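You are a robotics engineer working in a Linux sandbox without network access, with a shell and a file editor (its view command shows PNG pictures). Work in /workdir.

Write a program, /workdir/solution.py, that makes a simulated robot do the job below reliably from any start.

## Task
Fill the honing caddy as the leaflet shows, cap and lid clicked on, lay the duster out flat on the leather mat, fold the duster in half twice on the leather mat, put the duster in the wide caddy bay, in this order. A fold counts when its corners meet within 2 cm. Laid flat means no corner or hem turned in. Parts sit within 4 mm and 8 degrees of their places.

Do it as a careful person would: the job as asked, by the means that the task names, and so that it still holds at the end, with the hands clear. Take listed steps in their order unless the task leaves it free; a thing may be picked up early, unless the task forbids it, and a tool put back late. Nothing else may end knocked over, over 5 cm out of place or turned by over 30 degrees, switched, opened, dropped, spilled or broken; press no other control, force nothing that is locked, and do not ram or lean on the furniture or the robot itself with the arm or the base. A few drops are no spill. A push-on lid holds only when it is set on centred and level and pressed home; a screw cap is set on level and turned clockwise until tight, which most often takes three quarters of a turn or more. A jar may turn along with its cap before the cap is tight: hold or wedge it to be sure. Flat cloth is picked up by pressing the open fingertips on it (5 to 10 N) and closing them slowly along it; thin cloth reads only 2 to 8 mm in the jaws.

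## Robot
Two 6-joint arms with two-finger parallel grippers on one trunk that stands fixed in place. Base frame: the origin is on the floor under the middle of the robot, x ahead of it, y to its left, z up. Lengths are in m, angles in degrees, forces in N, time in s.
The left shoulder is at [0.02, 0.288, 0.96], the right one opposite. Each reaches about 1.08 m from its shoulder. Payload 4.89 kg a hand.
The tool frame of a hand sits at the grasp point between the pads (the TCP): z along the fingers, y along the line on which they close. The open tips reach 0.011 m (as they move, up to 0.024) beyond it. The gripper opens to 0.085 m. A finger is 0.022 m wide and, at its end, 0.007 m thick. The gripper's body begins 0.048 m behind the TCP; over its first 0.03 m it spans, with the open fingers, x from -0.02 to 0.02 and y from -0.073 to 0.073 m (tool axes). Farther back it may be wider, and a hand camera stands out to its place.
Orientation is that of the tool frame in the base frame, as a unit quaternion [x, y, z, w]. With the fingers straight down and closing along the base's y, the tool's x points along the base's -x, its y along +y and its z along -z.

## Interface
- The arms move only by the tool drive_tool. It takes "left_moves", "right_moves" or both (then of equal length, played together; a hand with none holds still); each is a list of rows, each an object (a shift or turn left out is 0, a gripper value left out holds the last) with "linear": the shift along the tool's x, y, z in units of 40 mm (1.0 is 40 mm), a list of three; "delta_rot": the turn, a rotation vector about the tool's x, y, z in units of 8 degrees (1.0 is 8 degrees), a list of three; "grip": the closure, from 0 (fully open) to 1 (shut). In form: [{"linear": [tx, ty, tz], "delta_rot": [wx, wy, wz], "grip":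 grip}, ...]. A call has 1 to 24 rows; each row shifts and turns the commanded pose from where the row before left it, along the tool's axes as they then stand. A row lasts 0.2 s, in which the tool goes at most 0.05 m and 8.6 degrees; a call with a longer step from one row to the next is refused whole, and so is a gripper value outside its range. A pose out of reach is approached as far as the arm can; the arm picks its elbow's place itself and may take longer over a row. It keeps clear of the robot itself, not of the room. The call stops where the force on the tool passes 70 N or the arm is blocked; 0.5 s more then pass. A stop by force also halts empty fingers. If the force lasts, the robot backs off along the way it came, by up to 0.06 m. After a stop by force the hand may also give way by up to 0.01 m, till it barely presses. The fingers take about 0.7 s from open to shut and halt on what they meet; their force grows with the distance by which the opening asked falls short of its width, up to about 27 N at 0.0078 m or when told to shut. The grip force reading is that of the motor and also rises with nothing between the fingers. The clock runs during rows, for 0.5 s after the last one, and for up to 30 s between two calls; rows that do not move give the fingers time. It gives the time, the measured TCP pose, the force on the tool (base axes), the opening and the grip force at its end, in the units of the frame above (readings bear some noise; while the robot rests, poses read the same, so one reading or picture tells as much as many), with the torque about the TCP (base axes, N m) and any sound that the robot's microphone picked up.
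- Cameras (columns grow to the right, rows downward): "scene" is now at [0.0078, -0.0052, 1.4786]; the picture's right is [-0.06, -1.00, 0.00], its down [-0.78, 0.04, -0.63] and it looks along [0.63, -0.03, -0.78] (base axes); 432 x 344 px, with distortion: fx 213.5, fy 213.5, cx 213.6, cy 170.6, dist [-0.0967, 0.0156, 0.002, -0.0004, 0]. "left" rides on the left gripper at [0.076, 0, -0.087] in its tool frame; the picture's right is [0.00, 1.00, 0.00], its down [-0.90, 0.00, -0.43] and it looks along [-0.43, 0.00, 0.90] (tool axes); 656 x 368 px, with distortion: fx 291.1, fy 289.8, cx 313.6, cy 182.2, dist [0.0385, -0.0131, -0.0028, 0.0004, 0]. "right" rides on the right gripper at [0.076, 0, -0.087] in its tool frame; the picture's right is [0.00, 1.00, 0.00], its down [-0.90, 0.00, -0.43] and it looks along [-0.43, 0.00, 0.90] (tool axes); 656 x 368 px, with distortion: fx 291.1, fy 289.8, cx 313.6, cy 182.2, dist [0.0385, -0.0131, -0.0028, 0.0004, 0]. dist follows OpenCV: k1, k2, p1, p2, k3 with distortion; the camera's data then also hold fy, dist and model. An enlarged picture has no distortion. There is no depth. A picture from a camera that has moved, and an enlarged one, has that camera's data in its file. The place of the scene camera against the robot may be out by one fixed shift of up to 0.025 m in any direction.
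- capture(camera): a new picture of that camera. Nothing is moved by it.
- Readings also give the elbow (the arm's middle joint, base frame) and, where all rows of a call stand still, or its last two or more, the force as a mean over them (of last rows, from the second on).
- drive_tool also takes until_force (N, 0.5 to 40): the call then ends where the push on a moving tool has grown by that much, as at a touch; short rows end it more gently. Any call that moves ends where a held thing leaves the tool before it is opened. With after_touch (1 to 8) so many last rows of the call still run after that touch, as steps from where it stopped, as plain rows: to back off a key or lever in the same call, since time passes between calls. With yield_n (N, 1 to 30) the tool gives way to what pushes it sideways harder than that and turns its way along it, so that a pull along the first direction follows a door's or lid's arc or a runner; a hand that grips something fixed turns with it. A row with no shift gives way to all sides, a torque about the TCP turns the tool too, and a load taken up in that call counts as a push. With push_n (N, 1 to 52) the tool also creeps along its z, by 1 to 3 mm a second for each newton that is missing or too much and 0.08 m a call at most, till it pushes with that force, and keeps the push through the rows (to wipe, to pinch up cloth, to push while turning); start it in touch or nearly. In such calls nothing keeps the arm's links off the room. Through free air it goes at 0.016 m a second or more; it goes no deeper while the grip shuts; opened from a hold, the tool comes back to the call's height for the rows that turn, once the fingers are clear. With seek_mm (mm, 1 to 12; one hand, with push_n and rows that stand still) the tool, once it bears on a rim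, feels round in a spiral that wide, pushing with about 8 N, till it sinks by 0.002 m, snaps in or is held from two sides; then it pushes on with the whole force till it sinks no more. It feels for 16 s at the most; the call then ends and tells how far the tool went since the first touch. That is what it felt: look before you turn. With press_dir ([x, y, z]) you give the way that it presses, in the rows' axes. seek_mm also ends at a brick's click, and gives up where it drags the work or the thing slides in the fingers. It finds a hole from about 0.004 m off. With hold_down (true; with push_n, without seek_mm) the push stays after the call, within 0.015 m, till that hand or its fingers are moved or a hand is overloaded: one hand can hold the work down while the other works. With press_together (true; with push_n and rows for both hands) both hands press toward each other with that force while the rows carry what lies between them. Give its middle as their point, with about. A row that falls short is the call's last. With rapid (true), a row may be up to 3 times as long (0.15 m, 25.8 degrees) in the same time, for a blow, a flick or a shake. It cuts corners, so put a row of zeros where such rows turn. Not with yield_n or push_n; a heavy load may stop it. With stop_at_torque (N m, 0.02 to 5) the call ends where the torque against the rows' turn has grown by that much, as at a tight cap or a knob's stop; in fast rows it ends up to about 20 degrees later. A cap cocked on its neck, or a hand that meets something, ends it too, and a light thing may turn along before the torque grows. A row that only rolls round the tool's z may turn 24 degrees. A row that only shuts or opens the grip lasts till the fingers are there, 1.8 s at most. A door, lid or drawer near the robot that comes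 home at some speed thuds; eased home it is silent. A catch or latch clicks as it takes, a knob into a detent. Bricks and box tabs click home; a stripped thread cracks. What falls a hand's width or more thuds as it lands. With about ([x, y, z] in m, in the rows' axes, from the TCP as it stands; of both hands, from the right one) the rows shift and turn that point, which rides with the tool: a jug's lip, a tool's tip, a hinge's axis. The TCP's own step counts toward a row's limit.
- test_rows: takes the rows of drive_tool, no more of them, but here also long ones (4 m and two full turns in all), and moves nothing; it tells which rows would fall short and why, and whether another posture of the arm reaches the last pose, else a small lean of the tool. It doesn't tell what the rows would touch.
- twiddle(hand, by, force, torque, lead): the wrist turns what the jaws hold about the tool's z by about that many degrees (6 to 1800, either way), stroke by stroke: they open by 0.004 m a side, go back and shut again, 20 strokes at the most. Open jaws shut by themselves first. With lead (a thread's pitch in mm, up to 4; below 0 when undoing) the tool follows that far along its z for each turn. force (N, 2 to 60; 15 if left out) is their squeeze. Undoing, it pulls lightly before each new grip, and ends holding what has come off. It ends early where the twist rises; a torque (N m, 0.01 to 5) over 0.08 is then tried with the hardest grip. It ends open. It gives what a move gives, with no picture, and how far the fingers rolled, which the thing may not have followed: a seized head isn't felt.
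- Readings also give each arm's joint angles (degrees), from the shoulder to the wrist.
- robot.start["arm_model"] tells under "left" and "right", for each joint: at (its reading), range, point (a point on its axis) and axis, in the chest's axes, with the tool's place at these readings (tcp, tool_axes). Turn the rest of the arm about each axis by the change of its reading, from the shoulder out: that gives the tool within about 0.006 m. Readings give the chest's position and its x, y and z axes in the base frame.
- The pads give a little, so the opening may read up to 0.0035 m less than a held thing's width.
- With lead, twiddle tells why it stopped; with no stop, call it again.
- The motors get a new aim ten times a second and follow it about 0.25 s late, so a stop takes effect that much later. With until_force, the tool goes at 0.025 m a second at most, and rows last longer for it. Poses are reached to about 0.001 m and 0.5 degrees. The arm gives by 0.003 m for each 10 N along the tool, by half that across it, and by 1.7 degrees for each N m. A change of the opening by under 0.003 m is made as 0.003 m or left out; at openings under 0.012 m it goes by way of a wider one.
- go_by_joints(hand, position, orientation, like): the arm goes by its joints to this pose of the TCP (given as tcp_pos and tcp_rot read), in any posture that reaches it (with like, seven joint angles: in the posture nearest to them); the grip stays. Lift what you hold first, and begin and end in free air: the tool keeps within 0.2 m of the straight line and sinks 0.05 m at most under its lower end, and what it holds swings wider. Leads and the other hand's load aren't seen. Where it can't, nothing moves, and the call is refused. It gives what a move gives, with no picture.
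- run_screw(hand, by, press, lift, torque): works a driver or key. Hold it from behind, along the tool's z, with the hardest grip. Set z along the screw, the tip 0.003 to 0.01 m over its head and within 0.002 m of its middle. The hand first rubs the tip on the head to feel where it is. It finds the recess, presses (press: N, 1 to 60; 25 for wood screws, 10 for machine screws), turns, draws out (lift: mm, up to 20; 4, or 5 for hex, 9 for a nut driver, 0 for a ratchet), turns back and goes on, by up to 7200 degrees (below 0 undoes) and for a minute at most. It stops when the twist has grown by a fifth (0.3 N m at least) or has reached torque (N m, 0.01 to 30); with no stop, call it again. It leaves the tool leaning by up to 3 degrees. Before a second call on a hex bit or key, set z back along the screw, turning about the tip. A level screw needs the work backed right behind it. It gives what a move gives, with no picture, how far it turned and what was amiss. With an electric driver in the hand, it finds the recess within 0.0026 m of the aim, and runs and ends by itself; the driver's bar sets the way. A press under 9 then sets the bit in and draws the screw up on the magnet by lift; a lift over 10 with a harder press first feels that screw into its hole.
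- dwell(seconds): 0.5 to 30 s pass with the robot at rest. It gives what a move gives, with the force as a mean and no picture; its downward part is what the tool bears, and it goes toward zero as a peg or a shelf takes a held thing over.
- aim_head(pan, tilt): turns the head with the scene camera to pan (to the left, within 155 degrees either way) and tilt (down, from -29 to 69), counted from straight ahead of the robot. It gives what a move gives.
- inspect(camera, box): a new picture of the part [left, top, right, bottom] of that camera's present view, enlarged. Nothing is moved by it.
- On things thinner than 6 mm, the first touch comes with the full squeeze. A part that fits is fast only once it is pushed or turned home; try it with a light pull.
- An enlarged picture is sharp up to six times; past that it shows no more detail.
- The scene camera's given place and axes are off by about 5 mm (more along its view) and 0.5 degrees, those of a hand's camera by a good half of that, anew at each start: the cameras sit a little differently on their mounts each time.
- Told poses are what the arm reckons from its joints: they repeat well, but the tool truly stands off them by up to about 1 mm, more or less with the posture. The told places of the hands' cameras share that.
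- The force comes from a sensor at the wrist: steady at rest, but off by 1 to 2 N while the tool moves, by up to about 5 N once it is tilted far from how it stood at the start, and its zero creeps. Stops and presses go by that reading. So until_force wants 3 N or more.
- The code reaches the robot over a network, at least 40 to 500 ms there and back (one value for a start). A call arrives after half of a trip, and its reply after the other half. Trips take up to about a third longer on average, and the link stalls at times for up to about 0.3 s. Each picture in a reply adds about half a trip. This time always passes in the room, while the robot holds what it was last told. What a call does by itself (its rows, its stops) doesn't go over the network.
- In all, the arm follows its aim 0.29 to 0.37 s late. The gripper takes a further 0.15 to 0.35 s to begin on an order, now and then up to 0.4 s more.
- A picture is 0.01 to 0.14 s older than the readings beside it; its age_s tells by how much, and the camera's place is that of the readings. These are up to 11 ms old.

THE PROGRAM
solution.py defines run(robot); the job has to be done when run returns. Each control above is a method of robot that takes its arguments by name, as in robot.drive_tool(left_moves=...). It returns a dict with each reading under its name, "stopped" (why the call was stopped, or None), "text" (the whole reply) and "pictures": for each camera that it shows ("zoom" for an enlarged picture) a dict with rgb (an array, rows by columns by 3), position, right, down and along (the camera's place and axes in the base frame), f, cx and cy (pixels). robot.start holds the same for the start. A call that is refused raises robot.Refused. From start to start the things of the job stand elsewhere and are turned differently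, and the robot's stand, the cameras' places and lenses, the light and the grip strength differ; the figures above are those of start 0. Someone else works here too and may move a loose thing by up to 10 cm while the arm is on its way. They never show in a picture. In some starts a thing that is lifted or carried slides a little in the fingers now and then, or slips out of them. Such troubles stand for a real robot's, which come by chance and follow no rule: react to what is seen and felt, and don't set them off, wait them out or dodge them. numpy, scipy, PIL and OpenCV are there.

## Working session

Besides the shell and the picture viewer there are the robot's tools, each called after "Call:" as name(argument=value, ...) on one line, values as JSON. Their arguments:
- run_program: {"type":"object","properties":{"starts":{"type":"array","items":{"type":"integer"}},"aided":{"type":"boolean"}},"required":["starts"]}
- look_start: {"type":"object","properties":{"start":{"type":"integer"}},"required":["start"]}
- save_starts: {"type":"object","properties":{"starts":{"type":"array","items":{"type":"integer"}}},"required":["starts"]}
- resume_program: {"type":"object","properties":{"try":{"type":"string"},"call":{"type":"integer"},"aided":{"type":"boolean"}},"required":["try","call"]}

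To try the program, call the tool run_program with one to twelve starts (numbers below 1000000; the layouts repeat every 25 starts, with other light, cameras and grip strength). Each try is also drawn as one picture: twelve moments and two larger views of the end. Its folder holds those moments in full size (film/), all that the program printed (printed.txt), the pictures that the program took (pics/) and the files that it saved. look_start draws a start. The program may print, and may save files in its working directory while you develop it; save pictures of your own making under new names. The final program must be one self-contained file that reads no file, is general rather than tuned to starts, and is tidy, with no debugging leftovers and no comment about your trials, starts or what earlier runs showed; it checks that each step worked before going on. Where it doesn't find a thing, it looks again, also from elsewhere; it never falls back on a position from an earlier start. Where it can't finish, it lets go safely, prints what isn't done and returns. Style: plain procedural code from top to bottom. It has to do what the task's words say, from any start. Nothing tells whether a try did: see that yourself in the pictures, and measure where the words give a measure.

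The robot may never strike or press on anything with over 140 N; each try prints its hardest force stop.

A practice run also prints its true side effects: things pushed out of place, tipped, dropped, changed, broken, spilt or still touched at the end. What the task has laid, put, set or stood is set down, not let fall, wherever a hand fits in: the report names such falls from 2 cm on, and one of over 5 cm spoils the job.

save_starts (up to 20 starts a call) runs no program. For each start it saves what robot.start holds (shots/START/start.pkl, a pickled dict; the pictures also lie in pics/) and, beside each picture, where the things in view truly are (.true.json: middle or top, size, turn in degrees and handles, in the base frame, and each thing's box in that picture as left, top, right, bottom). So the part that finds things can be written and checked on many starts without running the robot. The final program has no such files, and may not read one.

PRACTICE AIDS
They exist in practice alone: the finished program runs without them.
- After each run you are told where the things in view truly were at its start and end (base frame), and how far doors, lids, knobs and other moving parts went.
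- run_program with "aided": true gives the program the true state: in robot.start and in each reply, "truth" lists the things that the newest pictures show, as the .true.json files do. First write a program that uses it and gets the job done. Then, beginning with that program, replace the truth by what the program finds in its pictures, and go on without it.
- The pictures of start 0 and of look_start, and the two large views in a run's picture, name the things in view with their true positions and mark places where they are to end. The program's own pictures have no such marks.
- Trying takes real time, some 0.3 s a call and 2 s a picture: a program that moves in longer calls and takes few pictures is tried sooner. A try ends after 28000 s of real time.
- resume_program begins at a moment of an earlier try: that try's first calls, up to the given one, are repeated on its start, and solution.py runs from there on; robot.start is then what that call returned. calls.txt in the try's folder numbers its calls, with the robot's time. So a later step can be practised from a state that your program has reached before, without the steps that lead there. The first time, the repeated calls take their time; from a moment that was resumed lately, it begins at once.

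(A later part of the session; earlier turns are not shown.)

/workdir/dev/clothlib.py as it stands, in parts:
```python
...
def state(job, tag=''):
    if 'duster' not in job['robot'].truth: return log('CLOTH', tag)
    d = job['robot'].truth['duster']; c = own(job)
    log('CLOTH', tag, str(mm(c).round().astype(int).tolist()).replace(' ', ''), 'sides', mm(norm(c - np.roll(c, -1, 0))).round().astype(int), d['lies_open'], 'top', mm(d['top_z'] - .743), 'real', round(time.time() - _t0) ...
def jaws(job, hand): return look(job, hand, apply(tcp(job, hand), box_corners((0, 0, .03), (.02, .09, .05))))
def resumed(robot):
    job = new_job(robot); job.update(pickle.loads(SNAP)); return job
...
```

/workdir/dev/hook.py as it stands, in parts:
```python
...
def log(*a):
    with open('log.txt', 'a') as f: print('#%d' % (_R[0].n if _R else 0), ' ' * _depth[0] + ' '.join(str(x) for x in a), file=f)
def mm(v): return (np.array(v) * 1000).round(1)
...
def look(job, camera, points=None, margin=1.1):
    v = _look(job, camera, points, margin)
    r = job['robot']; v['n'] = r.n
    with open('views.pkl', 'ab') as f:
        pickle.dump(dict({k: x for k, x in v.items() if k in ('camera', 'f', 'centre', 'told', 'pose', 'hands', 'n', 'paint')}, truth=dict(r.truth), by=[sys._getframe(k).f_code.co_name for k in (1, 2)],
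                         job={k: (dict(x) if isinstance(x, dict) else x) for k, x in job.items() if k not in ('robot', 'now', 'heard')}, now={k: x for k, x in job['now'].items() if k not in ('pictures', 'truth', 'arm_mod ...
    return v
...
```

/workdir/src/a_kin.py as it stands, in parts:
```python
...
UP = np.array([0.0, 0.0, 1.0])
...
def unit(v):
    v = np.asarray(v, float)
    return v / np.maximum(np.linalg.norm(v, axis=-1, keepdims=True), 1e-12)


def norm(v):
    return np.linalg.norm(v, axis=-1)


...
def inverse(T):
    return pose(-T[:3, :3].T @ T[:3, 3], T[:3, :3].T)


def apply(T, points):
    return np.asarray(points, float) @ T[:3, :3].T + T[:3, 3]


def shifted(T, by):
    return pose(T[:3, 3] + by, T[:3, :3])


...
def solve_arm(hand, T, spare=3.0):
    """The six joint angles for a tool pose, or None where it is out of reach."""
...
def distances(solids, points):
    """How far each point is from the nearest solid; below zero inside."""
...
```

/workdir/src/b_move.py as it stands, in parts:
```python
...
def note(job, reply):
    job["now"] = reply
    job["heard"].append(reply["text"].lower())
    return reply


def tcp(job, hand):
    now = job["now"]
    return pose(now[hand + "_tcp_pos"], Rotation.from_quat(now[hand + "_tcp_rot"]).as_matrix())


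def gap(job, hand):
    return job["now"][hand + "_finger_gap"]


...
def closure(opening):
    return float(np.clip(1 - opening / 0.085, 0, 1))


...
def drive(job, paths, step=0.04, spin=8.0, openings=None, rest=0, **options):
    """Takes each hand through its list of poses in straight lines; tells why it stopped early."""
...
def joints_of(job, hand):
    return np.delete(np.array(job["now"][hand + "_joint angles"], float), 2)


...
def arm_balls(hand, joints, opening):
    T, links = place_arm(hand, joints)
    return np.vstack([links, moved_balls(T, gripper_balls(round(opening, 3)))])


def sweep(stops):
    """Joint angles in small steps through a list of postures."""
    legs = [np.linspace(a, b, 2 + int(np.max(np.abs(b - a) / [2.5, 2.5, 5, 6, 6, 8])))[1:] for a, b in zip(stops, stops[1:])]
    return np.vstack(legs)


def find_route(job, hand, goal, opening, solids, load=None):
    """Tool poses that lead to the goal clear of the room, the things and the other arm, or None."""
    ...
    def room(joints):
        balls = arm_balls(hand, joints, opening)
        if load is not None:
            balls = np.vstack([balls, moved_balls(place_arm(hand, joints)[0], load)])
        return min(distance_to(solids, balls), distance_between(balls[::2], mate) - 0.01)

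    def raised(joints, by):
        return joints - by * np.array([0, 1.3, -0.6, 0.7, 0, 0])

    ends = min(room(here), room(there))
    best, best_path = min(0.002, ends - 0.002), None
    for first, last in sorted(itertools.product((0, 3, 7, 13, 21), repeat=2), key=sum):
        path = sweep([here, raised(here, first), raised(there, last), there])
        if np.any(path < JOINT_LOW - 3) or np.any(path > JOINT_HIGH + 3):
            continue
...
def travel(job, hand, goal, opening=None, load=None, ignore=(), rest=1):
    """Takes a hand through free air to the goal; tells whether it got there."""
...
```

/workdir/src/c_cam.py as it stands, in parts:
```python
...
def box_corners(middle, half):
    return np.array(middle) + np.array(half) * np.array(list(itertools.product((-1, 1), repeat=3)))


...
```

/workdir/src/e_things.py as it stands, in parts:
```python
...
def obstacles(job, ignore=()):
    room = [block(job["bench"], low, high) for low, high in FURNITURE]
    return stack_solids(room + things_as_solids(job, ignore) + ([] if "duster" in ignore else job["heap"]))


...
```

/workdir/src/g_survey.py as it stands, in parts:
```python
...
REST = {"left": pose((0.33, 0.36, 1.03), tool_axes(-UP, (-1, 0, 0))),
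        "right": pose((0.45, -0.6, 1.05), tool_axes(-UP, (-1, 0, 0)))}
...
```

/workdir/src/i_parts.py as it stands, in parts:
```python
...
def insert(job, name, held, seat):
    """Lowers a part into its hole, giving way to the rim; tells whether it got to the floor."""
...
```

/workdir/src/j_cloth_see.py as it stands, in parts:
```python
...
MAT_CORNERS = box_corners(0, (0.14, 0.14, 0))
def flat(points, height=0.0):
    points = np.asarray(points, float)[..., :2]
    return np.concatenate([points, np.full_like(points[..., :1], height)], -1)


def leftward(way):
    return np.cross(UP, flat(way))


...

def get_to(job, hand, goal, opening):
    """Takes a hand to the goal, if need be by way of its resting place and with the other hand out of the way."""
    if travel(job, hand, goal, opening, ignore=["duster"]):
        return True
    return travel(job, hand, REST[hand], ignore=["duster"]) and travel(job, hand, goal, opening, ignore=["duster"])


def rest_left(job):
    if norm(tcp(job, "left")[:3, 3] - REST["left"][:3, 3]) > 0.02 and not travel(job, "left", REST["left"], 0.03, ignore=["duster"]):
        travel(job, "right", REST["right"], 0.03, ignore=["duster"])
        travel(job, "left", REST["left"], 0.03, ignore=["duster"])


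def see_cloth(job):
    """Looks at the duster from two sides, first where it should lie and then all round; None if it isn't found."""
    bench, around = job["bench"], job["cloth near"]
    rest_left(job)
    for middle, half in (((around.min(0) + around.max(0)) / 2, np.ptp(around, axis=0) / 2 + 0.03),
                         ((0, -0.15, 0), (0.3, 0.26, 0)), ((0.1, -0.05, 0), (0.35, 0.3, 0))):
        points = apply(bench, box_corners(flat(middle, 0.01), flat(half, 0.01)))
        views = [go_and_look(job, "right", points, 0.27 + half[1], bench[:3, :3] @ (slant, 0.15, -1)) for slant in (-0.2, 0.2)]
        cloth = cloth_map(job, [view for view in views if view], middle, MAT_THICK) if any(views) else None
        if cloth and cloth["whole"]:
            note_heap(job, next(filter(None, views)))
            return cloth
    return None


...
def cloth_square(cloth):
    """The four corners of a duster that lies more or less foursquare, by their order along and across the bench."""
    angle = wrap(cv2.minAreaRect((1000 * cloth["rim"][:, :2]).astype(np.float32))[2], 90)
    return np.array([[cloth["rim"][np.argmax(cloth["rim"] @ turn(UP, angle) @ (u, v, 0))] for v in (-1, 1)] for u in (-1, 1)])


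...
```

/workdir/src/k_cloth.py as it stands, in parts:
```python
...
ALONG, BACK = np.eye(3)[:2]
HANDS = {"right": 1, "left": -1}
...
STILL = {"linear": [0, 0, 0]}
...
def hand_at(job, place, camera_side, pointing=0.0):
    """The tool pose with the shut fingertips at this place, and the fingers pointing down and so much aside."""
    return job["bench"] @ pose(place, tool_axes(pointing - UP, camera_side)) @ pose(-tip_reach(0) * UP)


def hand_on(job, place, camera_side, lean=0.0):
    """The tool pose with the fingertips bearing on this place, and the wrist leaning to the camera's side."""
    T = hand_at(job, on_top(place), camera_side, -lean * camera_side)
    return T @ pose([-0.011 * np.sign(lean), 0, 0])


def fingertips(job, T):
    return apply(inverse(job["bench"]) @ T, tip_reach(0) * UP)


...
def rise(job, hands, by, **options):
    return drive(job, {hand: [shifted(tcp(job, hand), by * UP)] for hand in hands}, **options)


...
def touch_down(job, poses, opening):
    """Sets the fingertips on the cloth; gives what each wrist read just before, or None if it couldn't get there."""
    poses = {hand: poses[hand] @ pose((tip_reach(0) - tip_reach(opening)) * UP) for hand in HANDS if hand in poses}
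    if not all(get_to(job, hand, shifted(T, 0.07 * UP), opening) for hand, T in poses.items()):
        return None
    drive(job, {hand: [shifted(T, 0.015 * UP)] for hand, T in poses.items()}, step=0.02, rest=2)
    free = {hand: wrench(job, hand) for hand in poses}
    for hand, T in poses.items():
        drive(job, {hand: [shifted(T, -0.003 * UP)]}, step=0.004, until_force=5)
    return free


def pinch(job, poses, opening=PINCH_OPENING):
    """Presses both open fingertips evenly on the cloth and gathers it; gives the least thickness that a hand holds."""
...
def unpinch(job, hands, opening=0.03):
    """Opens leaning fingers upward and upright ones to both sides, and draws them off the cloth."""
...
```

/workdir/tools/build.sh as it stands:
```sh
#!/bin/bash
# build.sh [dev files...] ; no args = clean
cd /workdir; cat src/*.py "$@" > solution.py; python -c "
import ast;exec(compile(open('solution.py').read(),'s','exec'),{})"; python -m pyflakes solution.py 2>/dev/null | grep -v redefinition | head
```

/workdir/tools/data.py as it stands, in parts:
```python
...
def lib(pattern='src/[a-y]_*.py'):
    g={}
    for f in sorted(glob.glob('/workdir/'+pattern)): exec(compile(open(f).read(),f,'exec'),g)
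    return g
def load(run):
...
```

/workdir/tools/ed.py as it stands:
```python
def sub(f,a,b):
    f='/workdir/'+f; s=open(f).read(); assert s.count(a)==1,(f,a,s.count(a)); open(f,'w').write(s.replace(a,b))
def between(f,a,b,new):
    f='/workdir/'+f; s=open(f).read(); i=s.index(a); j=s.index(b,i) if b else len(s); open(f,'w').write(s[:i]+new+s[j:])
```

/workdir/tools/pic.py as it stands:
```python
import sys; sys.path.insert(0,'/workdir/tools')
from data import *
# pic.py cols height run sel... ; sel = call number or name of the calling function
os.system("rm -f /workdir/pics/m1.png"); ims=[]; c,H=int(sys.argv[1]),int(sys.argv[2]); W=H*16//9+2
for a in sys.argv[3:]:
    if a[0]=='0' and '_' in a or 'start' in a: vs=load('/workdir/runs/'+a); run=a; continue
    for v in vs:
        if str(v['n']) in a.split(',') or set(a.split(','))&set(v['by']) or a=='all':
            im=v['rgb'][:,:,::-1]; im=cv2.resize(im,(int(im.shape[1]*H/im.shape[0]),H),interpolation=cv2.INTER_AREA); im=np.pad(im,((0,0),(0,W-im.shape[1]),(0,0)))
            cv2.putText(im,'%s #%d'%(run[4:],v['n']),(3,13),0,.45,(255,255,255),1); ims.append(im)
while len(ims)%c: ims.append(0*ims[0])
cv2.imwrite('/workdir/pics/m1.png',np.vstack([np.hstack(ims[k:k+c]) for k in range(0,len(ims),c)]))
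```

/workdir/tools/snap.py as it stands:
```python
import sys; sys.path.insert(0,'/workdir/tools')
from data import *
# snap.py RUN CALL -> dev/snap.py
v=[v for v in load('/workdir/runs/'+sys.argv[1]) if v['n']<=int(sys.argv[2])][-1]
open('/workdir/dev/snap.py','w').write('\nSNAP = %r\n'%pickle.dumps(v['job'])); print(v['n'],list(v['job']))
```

View /workdir/pics/m1.png

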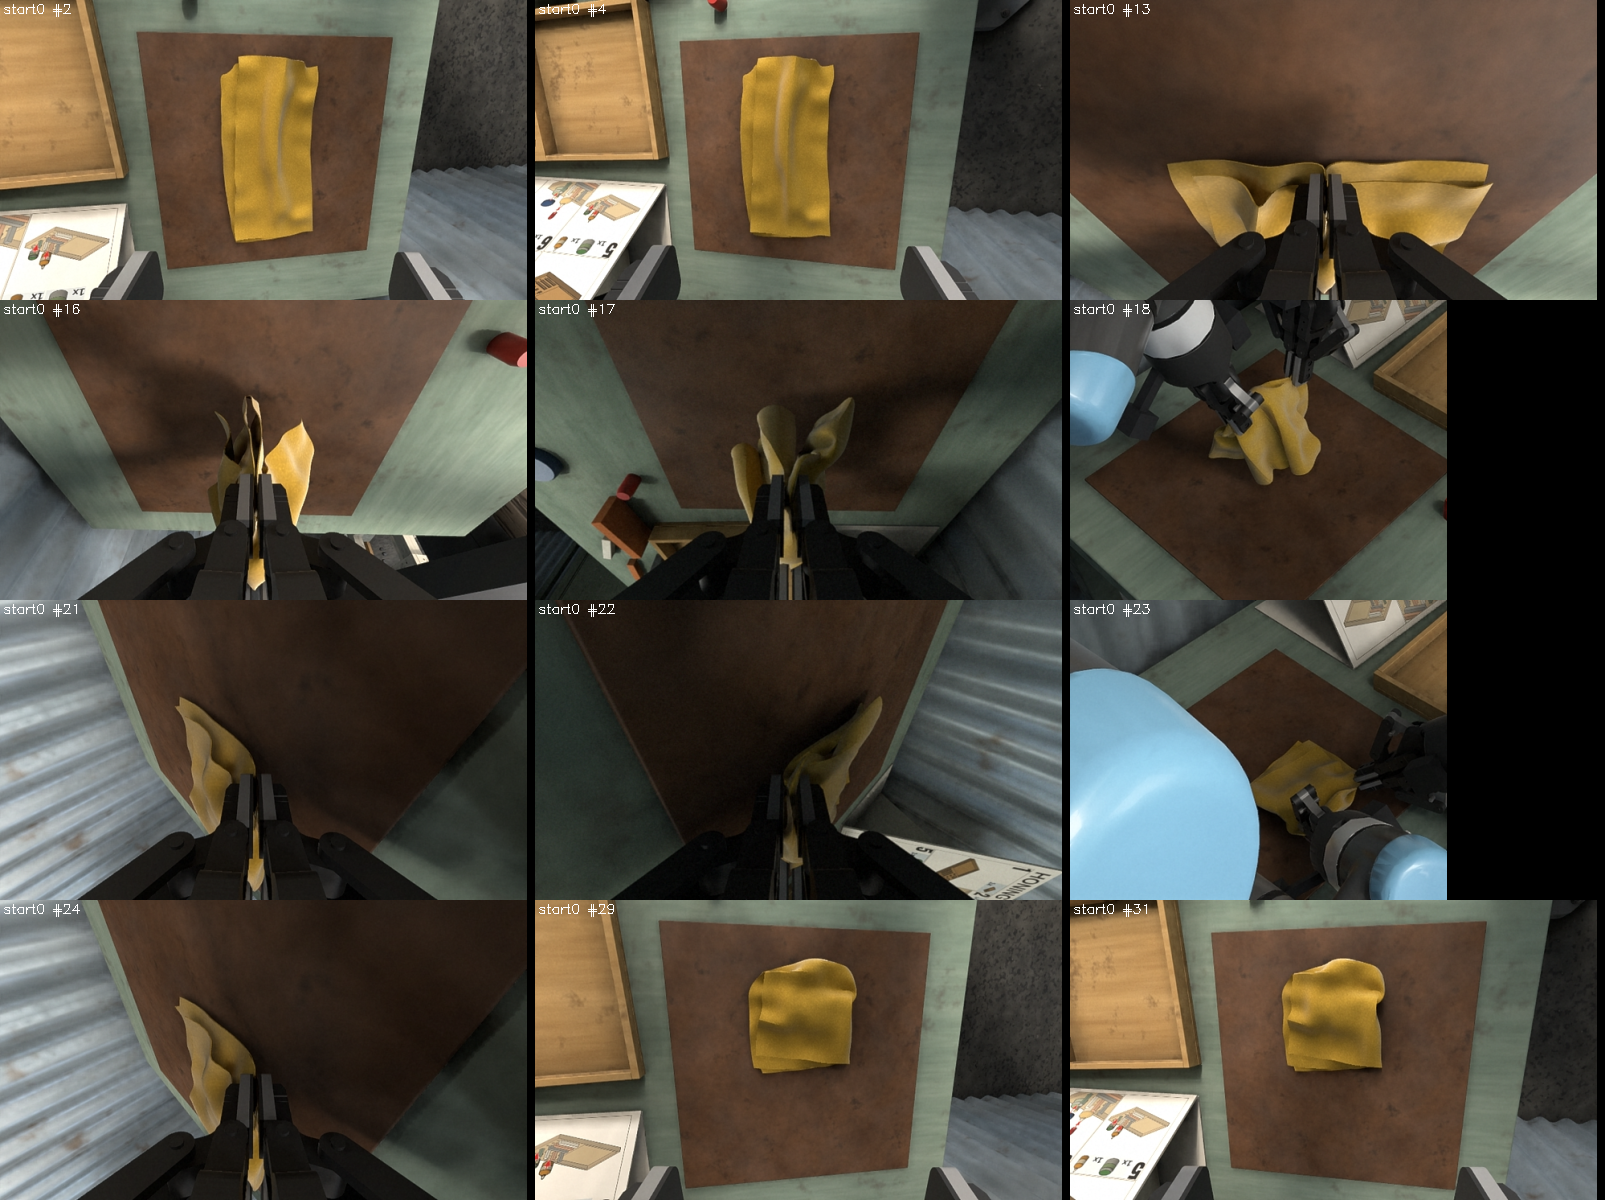

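```bash
cd /workdir && for r in 030 031 032 033 034; do grep -E 'CLOTH|PINCH' runs/${r}_start0/log.txt | cut -c1-200 | sed "s/^/$r /"; done; python -c "import mujoco" 2>&1; nproc; cat tools/data.py
```

```text
030 #3 CLOTH down [[32,-126,4],[-109,-120,21],[-122,117,6],[34,120,4]] sides [143 238 156 246] 0.66 top 40.0 real 18
030 #16 CLOTH area 0.97 [213 225 241 240] [[127,-118,4],[-90,-122,25],[-112,113,7],[113,117,11]] sides [217 236 225 235] 0.91 top 22.0 real 75
030 #28 CLOTH area 1.03 [243 231 232 238] [[127,-118,4],[-106,-127,13],[-121,106,6],[109,113,13]] sides [233 233 230 232] 0.95 top 13.0 real 107
030 #36  PINCH 2.1 r 11.5 l 2.1
030 #38  CLOTH hang [[78,-114,4],[-45,-124,15],[-49,108,4],[38,124,6]] sides [125 233  88 241] 0.48 top 105.0 real 173
030 #44 CLOTH area 0.53 [126 118 236 244] [[66,-97,4],[40,-112,4],[24,129,4],[24,138,14]] sides [ 30 242  14 239] 0.51 top 16.0 real 217
030 #53  PINCH 2.1 r 2.1
030 #55  CLOTH hang [[34,-36,4],[-5,-92,4],[-10,98,4],[-12,92,12]] sides [ 68 190  10 137] 0.27 top 104.0 real 305
030 #60 CLOTH area 0.26 [157  95 135  86] [[42,7,4],[-37,-56,4],[-7,34,3],[38,21,4]] sides [101  95  46  15] 0.27 top 68.0 real 340
031 #4 CLOTH area 0.53 [125 119 235 245] [[66,-97,4],[40,-112,4],[24,129,4],[24,138,14]] sides [ 30 242  14 239] 0.51 top 16.0 real 194
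031 #11 PINCH 2.3 r 2.3
031 #13 CLOTH pinched [[55,-69,7],[17,-106,4],[3,123,4],[5,117,16]] sides [ 53 230  14 193] 0.37 top 37.0 real 246
031 #16 CLOTH lifted [[51,-61,4],[18,-99,4],[4,118,4],[7,110,15]] sides [ 51 218  14 176] 0.35 top 62.0 real 254
031 #18 CLOTH down [[54,-63,4],[18,-99,4],[4,118,4],[6,111,15]] sides [ 52 218  14 180] 0.37 top 39.0 real 261
031 #27 PINCH 3.2 r 3.2
031 #29 CLOTH pinched [[40,-49,5],[-3,-87,4],[-12,113,4],[-30,92,8]] sides [ 57 200  28 157] 0.3 top 50.0 real 327
031 #32 CLOTH lifted [[33,-46,7],[-3,-87,4],[-14,105,4],[-32,86,7]] sides [ 55 193  26 147] 0.27 top 80.0 real 338
031 #34 CLOTH down [[37,-52,4],[-3,-87,4],[-14,105,4],[-30,89,12]] sides [ 53 193  23 156] 0.29 top 51.0 real 348
031 #42 PINCH 2.7 r 2.7
031 #44 CLOTH pinched [[33,-35,10],[-3,-87,4],[-7,105,4],[-27,60,10]] sides [ 63 192  49 113] 0.28 top 62.0 real 422
031 #47 CLOTH up [[30,-24,42],[-8,-51,4],[-1,67,4],[-20,44,41]] sides [ 60 118  47  84] 0.17 top 132.0 real 436
031 #48 CLOTH hang [[30,-23,42],[-8,-51,4],[-1,67,4],[-20,44,41]] sides [ 61 118  47  84] 0.17 top 131.0 real 437
031 #50 CLOTH down [[36,-61,3],[-8,-13,18],[26,0,8],[0,-45,35]] sides [67 38 58 51] 0.21 top 51.0 real 466
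031 #56 CLOTH area 0.25 [111  78 128 135] [[36,-61,4],[-10,-8,14],[25,4,4],[11,-31,26]] sides [72 38 43 45] 0.25 top 43.0 real 483
032 #4 CLOTH area 0.53 [126 118 236 243] [[66,-97,4],[40,-112,4],[24,129,4],[24,138,14]] sides [ 30 242  14 239] 0.51 top 16.0 real 9
032 #10 PINCH 2.1 r 2.1
032 #12 CLOTH pinched [[70,-58,4],[40,-112,4],[24,128,4],[32,108,16]] sides [ 61 241  25 172] 0.46 top 34.0 real 59
032 #15 CLOTH lifted [[77,-30,4],[40,-112,4],[24,128,4],[40,96,13]] sides [ 90 241  38 131] 0.45 top 74.0 real 68
033 #4 CLOTH area 0.53 [125 119 235 244] [[66,-97,4],[40,-112,4],[24,129,4],[24,138,14]] sides [ 30 242  14 239] 0.51 top 16.0 real 11
033 #9 CLOTH 0 20 [[64,-80,4],[40,-112,4],[25,128,4],[26,128,13]] sides [ 40 241   9 212] 0.47 top 24.0 real 46
033 #12 CLOTH back [[67,-80,4],[40,-112,4],[25,128,4],[30,128,14]] sides [ 42 241  11 211] 0.5 top 17.0 real 62
033 #17 CLOTH 0.35 8 [[71,-72,4],[40,-112,4],[24,128,4],[34,120,14]] sides [ 50 240  16 196] 0.49 top 21.0 real 88
033 #20 CLOTH back [[70,-71,4],[40,-112,4],[25,128,4],[29,127,15]] sides [ 51 241  12 202] 0.5 top 17.0 real 103
033 #25 CLOTH 0.35 20 [[70,-70,4],[40,-112,4],[24,128,4],[31,121,15]] sides [ 52 240  14 195] 0.49 top 24.0 real 124
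033 #28 CLOTH back [[69,-69,4],[40,-112,4],[25,128,4],[30,123,15]] sides [ 52 241  13 197] 0.49 top 18.0 real 138
033 #33 CLOTH 0 35 [[70,-66,4],[40,-112,4],[24,128,4],[28,125,15]] sides [ 55 240  12 195] 0.49 top 24.0 real 154
033 #36 CLOTH back [[69,-51,4],[40,-112,4],[24,128,4],[24,105,14]] sides [ 68 241  25 162] 0.45 top 49.0 real 201
034 #4 CLOTH area 0.53 [125 119 235 244] [[66,-97,4],[40,-112,4],[24,129,4],[24,138,14]] sides [ 30 242  14 239] 0.51 top 16.0 real 8
034 #9 CLOTH half [[65,-92,4],[41,-112,4],[24,128,4],[24,134,15]] sides [ 31 240  13 230] 0.48 top 16.0 real 24
034 #11 CLOTH most [[64,-85,4],[42,-106,4],[26,123,4],[24,129,15]] sides [ 31 230  12 218] 0.45 top 23.0 real 32
034 #15 CLOTH pinched [[64,-78,4],[42,-104,4],[26,120,4],[25,125,17]] sides [ 34 225  14 207] 0.44 top 34.0 real 66
034 #18 CLOTH lifted [[63,-36,10],[52,-72,4],[35,74,5],[40,86,13]] sides [ 38 147  15 124] 0.35 top 84.0 real 74
2
import glob,pickle,cv2,numpy as np,sys,os
def lib(pattern='src/[a-y]_*.py'):
    g={}
    for f in sorted(glob.glob('/workdir/'+pattern)): exec(compile(open(f).read(),f,'exec'),g)
    return g
def load(run):
    vs=[]
    with open(run+'/views.pkl','rb') as f:
        while True:
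            try: vs.append(pickle.load(f))
            except EOFError: break
    fs=sorted(glob.glob(run+'/pics/*zoom.png'),key=lambda p:int(os.path.basename(p).split('_')[0]))
    fs=fs[-len(vs):] if len(fs)>len(vs) else fs
    for v,p in zip(vs,fs): v['rgb']=cv2.imread(p)[:,:,::-1].copy(); v['file']=p
    return vs
RUNS=['/workdir/runs/014_start%d'%s for s in (3,4,7,8,9,10,11,13,17,19,21,24)]
OLD=['/workdir/runs/011_start%d'%s for s in (1,2,5,6)]
np.set_printoptions(suppress=True,precision=3,linewidth=170)
```

```bash
cd /workdir && cat > dev/x1.py <<'E'
def experiment(robot):
    job = resumed(robot); job['cloth near'] = MAT_CORNERS
    def tell(tag):
        jaws(job, 'right'); look(job, 'scene', apply(job['bench'], box_corners((0, 0, .05), (.1, .13, .05)))); state(job, tag)
    touch_down(job, {'right': hand_on(job, np.array([.022, -.085, 0]), -BACK, .15)}, 0.0)
    drive(job, {'right': [shifted(tcp(job, 'right'), job['bench'][:3, :3] @ [.017, .003, -.0005])]}, step=.006, push_n=5, rest=1); rise(job, ['right'], .06)
    cloth = see_cloth(job); square = cloth_square(cloth)
    across = -leftward(unit((square[:, 1] - square[:, 0]).sum(0))); ahead = leftward(across)
    rim = cloth['rim']; mid = (np.max(rim @ ahead) + np.min(rim @ ahead)) / 2
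    at = rim[abs(abs(rim @ ahead - mid) - .039) < .004] @ across
    O = mid * ahead + (at[at < at.mean()].mean() + .006) * across
    pinch(job, {'left': hand_on(job, O, -across, .3)}); tell('pinched')
    O = fingertips(job, tcp(job, 'left')) - .045 * across; H = O + .088 * across
    def both(stops): return {'right': [hand_at(job, flat(H + f * ahead, h), across, l * ahead - .3 * np.hypot(1, l) * across) for f, h, l in stops], 'left': [hand_at(job, flat(O + f * ahead, h), -across, l * ahead + .3 * np.hypot(1, l) * across) for f, h, l in stops]}
    drive(job, {'left': both([(0, .012, 0)])['left']}, step=.01, rest=1); tell('dragged')
    get_to(job, 'right', both([(0, .08, 0)])['right'][0], .06); tell('over')
    drive(job, {'right': both([(0, .012, 0)])['right']}, step=.02, rest=1)
    note(job, job['robot'].drive_tool(right_moves=[{'grip': closure(w)} for w in (.05, .04, .03, .02, 0)] + [STILL])); tell('shut'); log('PINCH', mm(gap(job, 'right')))
    drive(job, both([(0, .115, 0)]), step=.015, rest=1); tell('up')
    drive(job, both([(.13, .115, .3), (.08, .07, .6), (0, .02, 1.1), (-.06, .015, 1.1)]), step=.015, rest=1); tell('down')
    unpinch(job, HANDS); see_cloth(job)
E
tools/build.sh dev/hook.py dev/clothlib.py dev/snap.py dev/x1.py
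```

```text
(no output)
```

Call:
resume_program(try="036_start0", call=205, aided=true)

```text
start 0: the program ran to its end; ended at 432 s after 43 calls; force stops 0; side effects: none; picture: runs/039_start0/film.png
truly, at the start (base frame, m): honing caddy middle [0.845, -0.231, 0.755], turned -42.0 degrees; coarse bench stone middle [0.736, -0.326, 0.761], turned -47.0 degrees; coarse slip stone middle [0.796, -0.433, 0.746], turned 0.0 degrees; medium bench stone middle [0.613, -0.2, 0.761], turned -38.0 degrees; medium slip stone middle [0.698, -0.377, 0.746], turned -135.0 degrees; fine bench stone middle [0.939, -0.603, 0.761], turned -161.0 degrees; fine slip stone middle [0.623, -0.312, 0.746], turned -135.0 degrees; brass wire brush middle [0.87, -0.542, 0.746], turned -129.0 degrees; honing oil bottle middle [1.028, -0.412, 0.79], turned 98.0 degrees; polishing paste pot middle [1.102, -0.459, 0.764], turned 71.0 degrees; nozzle cap middle [0.577, -0.114, 0.754], turned -62.0 degrees; paste pot lid middle [0.487, -0.163, 0.746], turned 53.0 degrees; duster middle [0.421, -0.048, 0.754], its own corners [[0.529, -0.089, 0.749], [0.482, -0.117, 0.744], [0.306, -0.001, 0.741], [0.477, 0.046, 0.741]], 41% lying open; leather mat top [0.651, 0.092, 0.743], turned -45.0 degrees; wide caddy bay top [0.79, -0.182, 0.748], turned -42.0 degrees
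truly, at the end (base frame, m): honing caddy middle [0.845, -0.231, 0.755], turned -42.0 degrees; medium bench stone middle [0.613, -0.2, 0.761], turned -38.0 degrees; honing oil bottle middle [1.028, -0.412, 0.79], turned 98.0 degrees; nozzle cap middle [0.577, -0.114, 0.754], turned -62.0 degrees; paste pot lid middle [0.487, -0.163, 0.746], turned 53.0 degrees; duster middle [0.652, 0.084, 0.747], its own corners [[0.606, -0.04, 0.747], [0.61, -0.021, 0.744], [0.773, 0.138, 0.744], [0.768, 0.13, 0.755]], 50% lying open; leather mat top [0.651, 0.092, 0.743], turned -45.0 degrees; wide caddy bay top [0.79, -0.182, 0.748], turned -42.0 degrees
calls 39 real 68 cpu 1
```

```bash
cd /workdir && cut -c1-200 runs/039_start0/log.txt | head -40; python tools/pic.py 3 240 039_start0 see_cloth
```

```text
#1 . 392.5 {'rapid': True} r4 [610.3  19.1 838.2] F[ 0.   0.6 -0.7] g0.0 
#2 . 394.2 {} r5 [610.4  20.3 783.5] F[-0.1  0.4  0.3] g0.0 
#3 . 396.1 {'until_force': 5} r5 [610.5  19.2 769.3] F[-0.3  0.3  1.2] g0.0 !! stopped in row 5 (right hand): touch
#4 . 397.6 {'push_n': 5} r4 [624.9  10.1 769.3] F[-2.2  1.3  4.4] g0.0 
#5 . 398.8 {} r2 [624.7   9.8 826.6] F[-0.4  0.6 -0.8] g0.0 
#6 . 400.7 {'rapid': True} r6 [ 661.9   12.5 1077.4] F[-0.5 -0.3  0.1] g84.8 
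#8 . 402.5 {'rapid': True} r4 [ 598.3  132.3 1078.7] F[-0.2 -0.8  0.8] g84.8 
#9 CLOTH area 0.51 [115 113 230 244] [[61,-123,7],[50,-106,4],[53,121,4],[55,112,15]] sides [ 20 228  14 235] 0.5 top 16.0 real 28
#9 !! travel failed left [617.3 117.6 830.7]
#10 . 404.1 {'rapid': True} l2 [ 330.   359.9 1030. ] F[ 1.2 -0.4  0. ] g30.0 
#10 !! travel failed left [617.3 117.6 830.7]
#10 PINCH 0.0 l 30.0
#11 CLOTH pinched [[61,-123,7],[50,-106,4],[53,121,4],[55,112,15]] sides [ 20 228  14 235] 0.5 top 16.0 real 30
#13 CLOTH pinched [[61,-123,7],[50,-106,4],[53,121,4],[55,112,15]] sides [ 20 228  14 235] 0.5 top 16.0 real 32
#14 . 409.1 {} l24 [307.3 381.6 871.2] F[ 1.  -1.1 -0.7] g30.0 !! left hand out of reach, approached as far as the arm can: row 18 (row 18: the arm would meet the robot's body; short by 0.01 m and 2.0
#15 . 410.1 {} l4 [307.3 381.5 871.2] F[ 1.  -0.7 -0.7] g30.0 !! left hand out of reach, approached as far as the arm can: row 1 (row 1: the arm would meet the robot's body; short by 0.01 m and 2.0 de
#17 CLOTH dragged [[61,-123,7],[50,-106,4],[53,121,4],[55,112,15]] sides [ 20 228  14 235] 0.5 top 16.0 real 38
#18 . 412.7 {'rapid': True} r8 [367.1 326.  841.8] F[ 0.  -0.1  0.1] g60.1 
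#20 CLOTH over [[61,-123,7],[50,-106,4],[53,121,4],[55,112,15]] sides [ 20 228  14 235] 0.5 top 16.0 real 43
#21 . 414.8 {} r5 [366.4 325.3 774.4] F[-0.4  0.4  0.3] g60.1 
#22 . 417.9 {} r6 [366.4 325.3 774.6] F[-0.3  0.4  0.5] g0.0 
#24 CLOTH shut [[61,-123,7],[50,-106,4],[53,121,4],[55,112,15]] sides [ 20 228  14 235] 0.5 top 16.0 real 48
#24 PINCH 0.0
#25 . 419.4 {} l8 [306.7 381.9 872.1] F[ 0.9 -1.4 -0.8] g30.0 r8 [366.3 325.1 804.6] F[-0.1  0.3 -0.3] g0.0 !! left hand out of reach, approached as far as the arm can: row 2 (row 2: the arm would mee
#27 CLOTH up [[61,-123,7],[50,-106,4],[53,121,4],[55,112,15]] sides [ 20 228  14 235] 0.5 top 16.0 real 51
#28 . 420.7 {} l24 [307.5 383.5 872.3] F[ 0.3 -1.3 -0.5] g30.0 r24 [374.4 333.9 811.3] F[-0.6  0.5 -0.3] g0.0 !! left hand out of reach, approached as far as the arm can: row 1 (row 1: the arm would m
#29 . 422.3 {} l4 [297.8 359.4 897.1] F[ 0.4 -1.2 -1.3] g30.0 r4 [355.7 314.5 835.5] F[-0.2  0.9 -0.3] g0.0 
#31 CLOTH down [[61,-123,7],[50,-106,4],[53,121,4],[55,112,15]] sides [ 20 228  14 235] 0.5 top 16.0 real 56
#32 CLOTH down [[61,-123,7],[50,-106,4],[53,121,4],[55,112,15]] sides [ 20 228  14 235] 0.5 top 16.0 real 57
#33 . 424.1 {} l3 [297.7 358.  897. ] F[ 0.2 -0.4 -1.3] g30.0 r3 [356.8 315.6 835.3] F[-0.5  0.5  0.2] g30.0 
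#34 . 426.1 {} l6 [297.9 360.2 957.3] F[ 1.5 -0.8 -0.8] g30.0 r6 [354.5 313.2 895.7] F[-0.8  0.4 -0.3] g30.0 
#35 . 427.6 {'rapid': True} l4 [ 331.1  360.8 1029.3] F[ 0.2 -1.1 -0.4] g30.0 
#36 . 430.2 {'rapid': True} r9 [ 694.7   39.4 1063.7] F[-0.6 -0.3  0.4] g85.3 
#38 . 431.9 {'rapid': True} r4 [ 606.7  129.3 1063.5] F[-0.1 -0.4  0.4] g85.3 
#39 CLOTH area 0.51 [114 114 231 244] [[61,-123,7],[50,-106,4],[53,121,4],[55,112,15]] sides [ 20 228  14 235] 0.5 top 16.0 real 68
```

```bash
cd /workdir && grep -B2 -A3 'travel failed' runs/025_start*/log.txt | cut -c6-220 | head -50; grep -n 'REST' src/*.py | head; cat src/e_things.py | sed -n 55,103p
```

```text
025_start11/log.txt-#72  > lay
025_start11/log.txt-#73   . 168.1 {'rapid': True} r5 [636.2 -17.8 829. ] F[-0.6  0.7  0.4] g72.5 
025_start11/log.txt:#73   !! travel failed left [772.  149.5 828.4]
025_start11/log.txt-#74   . 169.8 {'rapid': True} l2 [ 329.9  360.2 1029.7] F[ 0.  -0.3  0.1] g30.4 
025_start11/log.txt:#74   !! travel failed left [772.  149.5 828.4]
025_start11/log.txt-#74   PINCH 0.0 l 30.4 r 72.5
025_start11/log.txt-#74  < lay False 
025_start11/log.txt-#75  . 172.3 {'rapid': True} r6 [ 695.3    4.9 1070.9] F[ 0.   0.2 -1.4] g85.3 

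025_start11/log.txt-#78  > lay
025_start11/log.txt-#79   . 178.8 {'rapid': True} r5 [635.2 -17.2 828.1] F[ 0.   0.9 -0.7] g72.5 
025_start11/log.txt:#79   !! travel failed left [771.8 149.6 828.4]
025_start11/log.txt-#80   . 180.6 {'rapid': True} l2 [ 329.6  360.2 1029.8] F[-0.4 -0.3  0.3] g30.4 
025_start11/log.txt:#80   !! travel failed left [771.8 149.6 828.4]
025_start11/log.txt-#80   PINCH 0.0 l 30.4 r 72.5
025_start11/log.txt-#80  < lay False 
025_start11/log.txt-#81  . 183.3 {'rapid': True} r6 [ 694.4    7.5 1070.2] F[-0.3  0.8 -1.7] g85.3 

025_start11/log.txt-#84  > lay
025_start11/log.txt-#85   . 189.8 {'rapid': True} r5 [635.2 -16.9 828.1] F[0.2 0.4 0.3] g72.5 
025_start11/log.txt:#85   !! travel failed left [771.3 150.4 828.4]
025_start11/log.txt-#86   . 191.6 {'rapid': True} l2 [ 330.2  360.  1030. ] F[-0.2 -0.3  0.2] g30.4 
025_start11/log.txt:#86   !! travel failed left [771.3 150.4 828.4]
025_start11/log.txt-#86   PINCH 0.0 l 30.4 r 72.5
025_start11/log.txt-#86  < lay False 
025_start11/log.txt-#87  . 194.1 {'rapid': True} r6 [ 694.7    6.3 1071.1] F[ 0.2  0.  -1.3] g85.3 

025_start6/log.txt-#65   . 145.6 {} l5 [878.2  84.9 816.6] F[0.  0.2 0.3] g66.3 r5 [726.1 -67.1 823.4] F[-0.1 -1.1 -0.5] g66.3 
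025_start6/log.txt-#65  < lay True 
025_start6/log.txt:#65  !! travel failed left [ 330.  360. 1030.]
025_start6/log.txt-#66  . 148.7 {'rapid': True} r10 [ 448.5 -598.7 1049.4] F[ 1.2 -0.9  0.3] g29.6 
025_start6/log.txt:#66  !! travel failed left [ 330.  360. 1030.]
025_start6/log.txt-#67  . 152.2 {'rapid': True} r11 [ 733.  -39. 1069.] F[-0.8 -0.8  0.7] g85.1 
025_start6/log.txt-#69  . 154.7 {'rapid': True} r4 [ 675.    75.4 1075.3] F[ 0.6 -0.3  0.9] g85.1 
025_start6/log.txt-#70  CLOTH area 0.74 [192 151 219 248] [[49,119,4],[54,-113,8],[-121,-87,4],[-103,98,4]] sides [233 178 186 153] 0.72 top 27.0 real 445

025_start6/log.txt-#117   . 274.1 {} l5 [880.4  85.6 829.3] F[-0.1  0.2 -0.1] g66.3 r5 [725.  -68.5 820.7] F[-0.3 -0.9  0.2] g66.3 
025_start6/log.txt-#117  < lay True 
025_start6/log.txt:#117  !! travel failed left [ 330.  360. 1030.]
025_start6/log.txt-#118  . 277.2 {'rapid': True} r10 [ 448.2 -598.1 1049.8] F[-0.2 -0.7  0.5] g30.4 
025_start6/log.txt:#118  !! travel failed left [ 330.  360. 1030.]
025_start6/log.txt-#119  . 280.5 {'rapid': True} r11 [ 734.9  -39.6 1073.6] F[-0.4 -1.2  0.7] g85.1 
025_start6/log.txt-#121  . 282.8 {'rapid': True} r4 [ 674.6   74.8 1075.5] F[ 0.1 -1.   0.5] g85.1 
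025_start6/log.txt-#122  CLOTH area 0.68 [160 175 240 220] [[64,-116,5],[-96,-119,8],[-113,121,4],[64,106,4]] sides [160 241 178 222] 0.65 top 36.0 real 894
src/g_survey.py:5:REST = {"left": pose((0.33, 0.36, 1.03), tool_axes(-UP, (-1, 0, 0))),
src/g_survey.py:16:    drive(job, {hand: [T] for hand, T in REST.items()})
src/j_cloth_see.py:43:    return travel(job, hand, REST[hand], ignore=["duster"]) and travel(job, hand, goal, opening, ignore=["duster"])
src/j_cloth_see.py:47:    if norm(tcp(job, "left")[:3, 3] - REST["left"][:3, 3]) > 0.02 and not travel(job, "left", REST["left"], 0.03, ignore=["duster"]):
src/j_cloth_see.py:48:        travel(job, "right", REST["right"], 0.03, ignore=["duster"])
src/j_cloth_see.py:49:        travel(job, "left", REST["left"], 0.03, ignore=["duster"])
    "pot": ("caddy", (130.3, 70.8, 8)),
    "bottle": ("caddy", (56.8, 70.8, 8)),
    "lid": ("pot", (0, 0, 40.5)),
    "cap": ("bottle", (0, 0, 79.5)),
}
DOTS = np.array([(42.5, 34, 30), (79.5, 34, 30), (116.5, 34, 30),
                 (161.4, -24.1, 30), (161.4, -55.1, 30), (161.4, -86.1, 30)]) / 1000
BENCH_HEIGHT = 0.74

# The workplace, from the middle of the mat: along the bench, toward the wall, up (m).
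BENCH_TOP = ((-0.213, -0.363, -0.1), (1.3, 0.26, 0))
FREE_TOP = ((-0.22, -0.37, 0), (0.88, 0.25, 0))
FURNITURE = [BENCH_TOP, ((-1, 0.27, -1), (2, 0.5, 1.5)), ((-1, 0.22, 0.45), (2, 0.5, 0.58)),
             ((0.17, 0.01, -0.1), (0.62, 0.26, 0.015)),
             ((0.17, 0.04, 0), (1.3, 0.26, 0.07)), ((0.17, 0.075, 0), (1.3, 0.26, 0.14)),
             ((0.17, 0.11, 0), (1.3, 0.26, 0.21)), ((0.17, 0.145, 0), (1.3, 0.26, 0.28)),
             ((0.755, -0.245, 0), (0.815, -0.085, 0.022)), ((0.88, -0.3, 0), (1.3, 0.26, 0.35))]


def solids_of(name, T):
    return [block(T, (-x, -y, low), (x, y, high), is_round) for x, y, low, high, is_round in SHAPES[name]["solids"]]


def things_as_solids(job, ignore=()):
    return [solid for name, T in job["things"].items() if name not in ignore for solid in solids_of(name, T)]


def obstacles(job, ignore=()):
    room = [block(job["bench"], low, high) for low, high in FURNITURE]
    return stack_solids(room + things_as_solids(job, ignore) + ([] if "duster" in ignore else job["heap"]))


def within(T, box, points, spare=0.0):
    q = apply(inverse(T), points)[..., :2]
    return np.all((q > np.array(box[0][:2]) - spare) & (q < np.array(box[1][:2]) + spare), axis=-1)


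def resting(name, axes, spot):
    """The pose of a thing with these axes that lies on the spot with its middle above it."""
    middle, low = axes @ SHAPES[name]["middle"], (SHAPES[name]["hull"] @ axes[2]).min()
    return pose(np.array(spot) - [middle[0], middle[1], low], axes)


def ways_to_lie(name):
    """The ways a thing can lie on a level top, the usual one first."""
    upright, over, side, end = np.eye(3), turn([1, 0, 0], 180), turn([1, 0, 0], 90), turn([0, 1, 0], 90)
    return {"bench stone": [upright, side, end], "slip stone": [side, upright], "brush": [side, upright],
            "bottle": [upright, side], "pot": [upright, side], "cap": [upright, side],
            }.get(SHAPES[name]["kind"], [upright])
```

```bash
cd /workdir && cat dev/t_reach.py && python - <<'E'
import sys; sys.path.insert(0,'tools')
from ed import *
sub('src/b_move.py','''    def raised(joints, by):
        return joints - by * np.array([0, 1.3, -0.6, 0.7, 0, 0])

    ends = min(room(here), room(there))
    best, best_path = min(0.002, ends - 0.002), None
    for first, last in sorted(itertools.product((0, 3, 7, 13, 21), repeat=2), key=sum):
        path = sweep([here, raised(here, first), raised(there, last), there])
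''','''    lifts = np.multiply.outer(sorted(itertools.product((0, 3, 7, 13, 21), repeat=2), key=sum), [0, -1.3, 0.6, -0.7, 0, 0])
    swerves = np.random.default_rng(0).normal(0, (8, 8, 10, 15, 10, 25), (80, 2, 6)) * np.linspace(0.2, 1.5, 80)[:, None, None]
    ends = min(room(here), room(there))
    best, best_path = min(0.002, ends - 0.002), None
    for k, (first, last) in enumerate([*lifts, *swerves + np.outer((0.2, -0.2), there - here)]):
        if k >= len(lifts) and best_path is not None:
            break
        path = sweep([here, here + first, there + last, there])
''')
between('src/j_cloth_see.py','def get_to(','def see_cloth','''def rest_hands(job, hands):
    for hand in hands:
        if norm(tcp(job, hand)[:3, 3] - REST[hand][:3, 3]) > 0.02:
            travel(job, hand, REST[hand], 0.03, ignore=["duster"])


def get_to(job, goals, opening):
    """Takes free hands to their goals, if need be in the other order and by way of their resting places."""
    for order in ([*goals], [*goals][::-1], [*goals]):
        if all(travel(job, hand, goals[hand], opening, ignore=["duster"]) for hand in order):
            return True
        rest_hands(job, 2 * order)
    return False


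''')
sub('src/j_cloth_see.py','    rest_left(job)\n','    rest_hands(job, ["left"])\n')
sub('src/k_cloth.py','''    if not all(get_to(job, hand, shifted(T, 0.07 * UP), opening) for hand, T in poses.items()):''','''    if not get_to(job, {hand: shifted(T, 0.07 * UP) for hand, T in poses.items()}, opening):''')
E
cat > dev/t_route.py <<'E'
import sys; sys.path.insert(0,'/workdir/tools')
from data import *
import time
globals().update(lib())
vs=load('/workdir/runs/025_start6')
for n in (68,120):
    v=[v for v in vs if v['n']==n][0]; job=dict(v['job'],now=v['now'])
    here=joints_of(job,'left'); there=solve_arm('left',REST['left']); print(here,there)
    S=obstacles(job,['duster'])
    for j in sweep([here,there])[::4]:
        b=arm_balls('left',j,.03); d=distances(S,b[:,:3])-b[:,3]; k=d.argmin(); print(k,round(d[k],3),apply(inverse(job['bench']),b[k,:3]),end=' | ')
    t=time.time(); r=find_route(job,'left',REST['left'],.03,S); print(r is not None,time.time()-t)
E
python dev/t_route.py
```

```text
import sys; sys.path.insert(0,'/workdir/tools')
from layouts import truth
from data import *
globals().update(lib())
JOBS=[]
for s in range(25):
    T=truth(s); B=pose(np.array(T['leather mat']['top'])-.003*UP,turn(UP,-45)); c=T['honing caddy']
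    job={'bench':B,'things':{'mat':B,'caddy':pose(np.array(c['centre'])-.015*UP,turn(UP,c['yaw']))},'heap':[]}
    for n in SEATS: job['things'][n]=seat_of(job,n)
    JOBS.append(job)
if __name__=='__main__':
  for name,stops in (('neat',[(0,.21,.7),(-0.17, 0.18, 0.5), (-0.16, 0.15, 0.5), (-0.03, 0.045, 1.0), (0.033, 0.025, 1.3), (0.028, 0.011, 1.3)]),('rough',[(0,.26,.7),(0.13, 0.24, 1.0), (0.12, 0.19, 1.0), (-0.01, 0.07, 0.7), (-0.1, 0.02, 0.5)]),('fold',[(0,.003,0),(0.02, 0.115, 0.2), (0.09, 0.115, 0.5), (0.04, 0.075, 0.7), (-0.04, 0.012, 1.2)])):
    for sp in (.15,.18,.21,.23): print(name,sp,[sum(is_clear(j,abreast(j,[s],sp),.03) for j in JOBS) for s in stops])
[  13.5   66.    35.   101.1   89.8 -121.6] [-16.449 -35.812 130.59   94.778  90.    -16.449]
11 0.025 [-0.117  0.195  0.335] | 11 0.0 [-0.171  0.205  0.402] | 11 -0.034 [-0.232  0.204  0.462] | 11 -0.023 [-0.298  0.193  0.512] | 11 -0.001 [-0.366  0.171  0.551] | 11 0.03 [-0.434  0.14   0.579] | 11 0.071 [-0.5    0.1    0.594] | 11 0.117 [-0.562  0.054  0.597] | 120 0.162 [-0.441  0.055  0.417] | 120 0.212 [-0.502  0.008  0.395] | 21 0.257 [-0.518 -0.087  0.532] | True 0.12459802627563477
[  13.5   66.1   32.8   98.8   90.1 -121.3] [-16.449 -35.812 130.59   94.778  90.    -16.449]
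11 0.024 [-0.115  0.196  0.349] | 11 -0.012 [-0.169  0.206  0.414] | 11 -0.035 [-0.23   0.205  0.472] | 11 -0.024 [-0.296  0.194  0.521] | 11 -0.002 [-0.365  0.172  0.559] | 11 0.03 [-0.434  0.14   0.586] | 11 0.071 [-0.5    0.101  0.6  ] | 11 0.117 [-0.562  0.055  0.601] | 120 0.161 [-0.441  0.055  0.42 ] | 120 0.212 [-0.502  0.009  0.396] | 21 0.257 [-0.518 -0.087  0.532] | True 0.11896157264709473
```

```bash
cd /workdir && python - <<'E'
import sys; sys.path.insert(0,'tools')
from ed import *
sub('src/b_move.py','''    for k, (first, last) in enumerate([*lifts, *swerves + np.outer((0.2, -0.2), there - here)]):
        if k >= len(lifts) and best_path is not None:
            break
''','''    for first, last in lifts if load is not None else [*lifts, *swerves + np.outer((0.2, -0.2), there - here)]:
''')
sub('dev/x1.py',"get_to(job, 'right', both([(0, .08, 0)])['right'][0], .06); tell('over')","drive(job, {'right': both([(0, .08, 0)])['right']}); tell('over')")
sub('dev/x1.py',"    pinch(job, {'left': hand_on(job, O, -across, .3)}); tell('pinched')","    get_to(job, {'right': shifted(hand_on(job, O + .13 * across, across, .3), .07 * UP)}, .06); assert pinch(job, {'left': hand_on(job, O, -across, .3)})")
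E
python dev/t_route.py | cut -d'|' -f12; tools/build.sh dev/hook.py dev/clothlib.py dev/snap.py dev/x1.py
```

```text
[  13.5   66.    35.   101.1   89.8 -121.6] [-16.449 -35.812 130.59   94.778  90.    -16.449]
 True 0.12283134460449219
[  13.5   66.1   32.8   98.8   90.1 -121.3] [-16.449 -35.812 130.59   94.778  90.    -16.449]
 True 0.18322300910949707
```

Call:
resume_program(try="036_start0", call=205, aided=true)

```text
start 0: the program ran to its end; ended at 470 s after 47 calls; force stops 0; side effects: none; picture: runs/040_start0/film.png
truly, at the start (base frame, m): honing caddy middle [0.845, -0.231, 0.755], turned -42.0 degrees; coarse bench stone middle [0.736, -0.326, 0.761], turned -47.0 degrees; coarse slip stone middle [0.796, -0.433, 0.746], turned 0.0 degrees; medium bench stone middle [0.613, -0.2, 0.761], turned -38.0 degrees; medium slip stone middle [0.698, -0.377, 0.746], turned -135.0 degrees; fine bench stone middle [0.939, -0.603, 0.761], turned -161.0 degrees; fine slip stone middle [0.623, -0.312, 0.746], turned -135.0 degrees; brass wire brush middle [0.87, -0.542, 0.746], turned -129.0 degrees; honing oil bottle middle [1.028, -0.412, 0.79], turned 98.0 degrees; polishing paste pot middle [1.102, -0.459, 0.764], turned 71.0 degrees; nozzle cap middle [0.577, -0.114, 0.754], turned -62.0 degrees; paste pot lid middle [0.487, -0.163, 0.746], turned 53.0 degrees; duster middle [0.421, -0.048, 0.754], its own corners [[0.529, -0.089, 0.749], [0.482, -0.117, 0.744], [0.306, -0.001, 0.741], [0.477, 0.046, 0.741]], 41% lying open; leather mat top [0.651, 0.092, 0.743], turned -45.0 degrees; wide caddy bay top [0.79, -0.182, 0.748], turned -42.0 degrees
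truly, at the end (base frame, m): honing caddy middle [0.845, -0.231, 0.755], turned -42.0 degrees; medium bench stone middle [0.613, -0.2, 0.761], turned -38.0 degrees; honing oil bottle middle [1.028, -0.412, 0.79], turned 98.0 degrees; nozzle cap middle [0.577, -0.114, 0.754], turned -62.0 degrees; paste pot lid middle [0.487, -0.163, 0.746], turned 53.0 degrees; duster middle [0.608, 0.095, 0.748], its own corners [[0.687, 0.088, 0.746], [0.677, 0.089, 0.758], [0.684, 0.117, 0.744], [0.679, 0.109, 0.759]], 28% lying open; leather mat top [0.651, 0.092, 0.743], turned -45.0 degrees; wide caddy bay top [0.79, -0.182, 0.748], turned -42.0 degrees
calls 43 real 254 cpu 1
```

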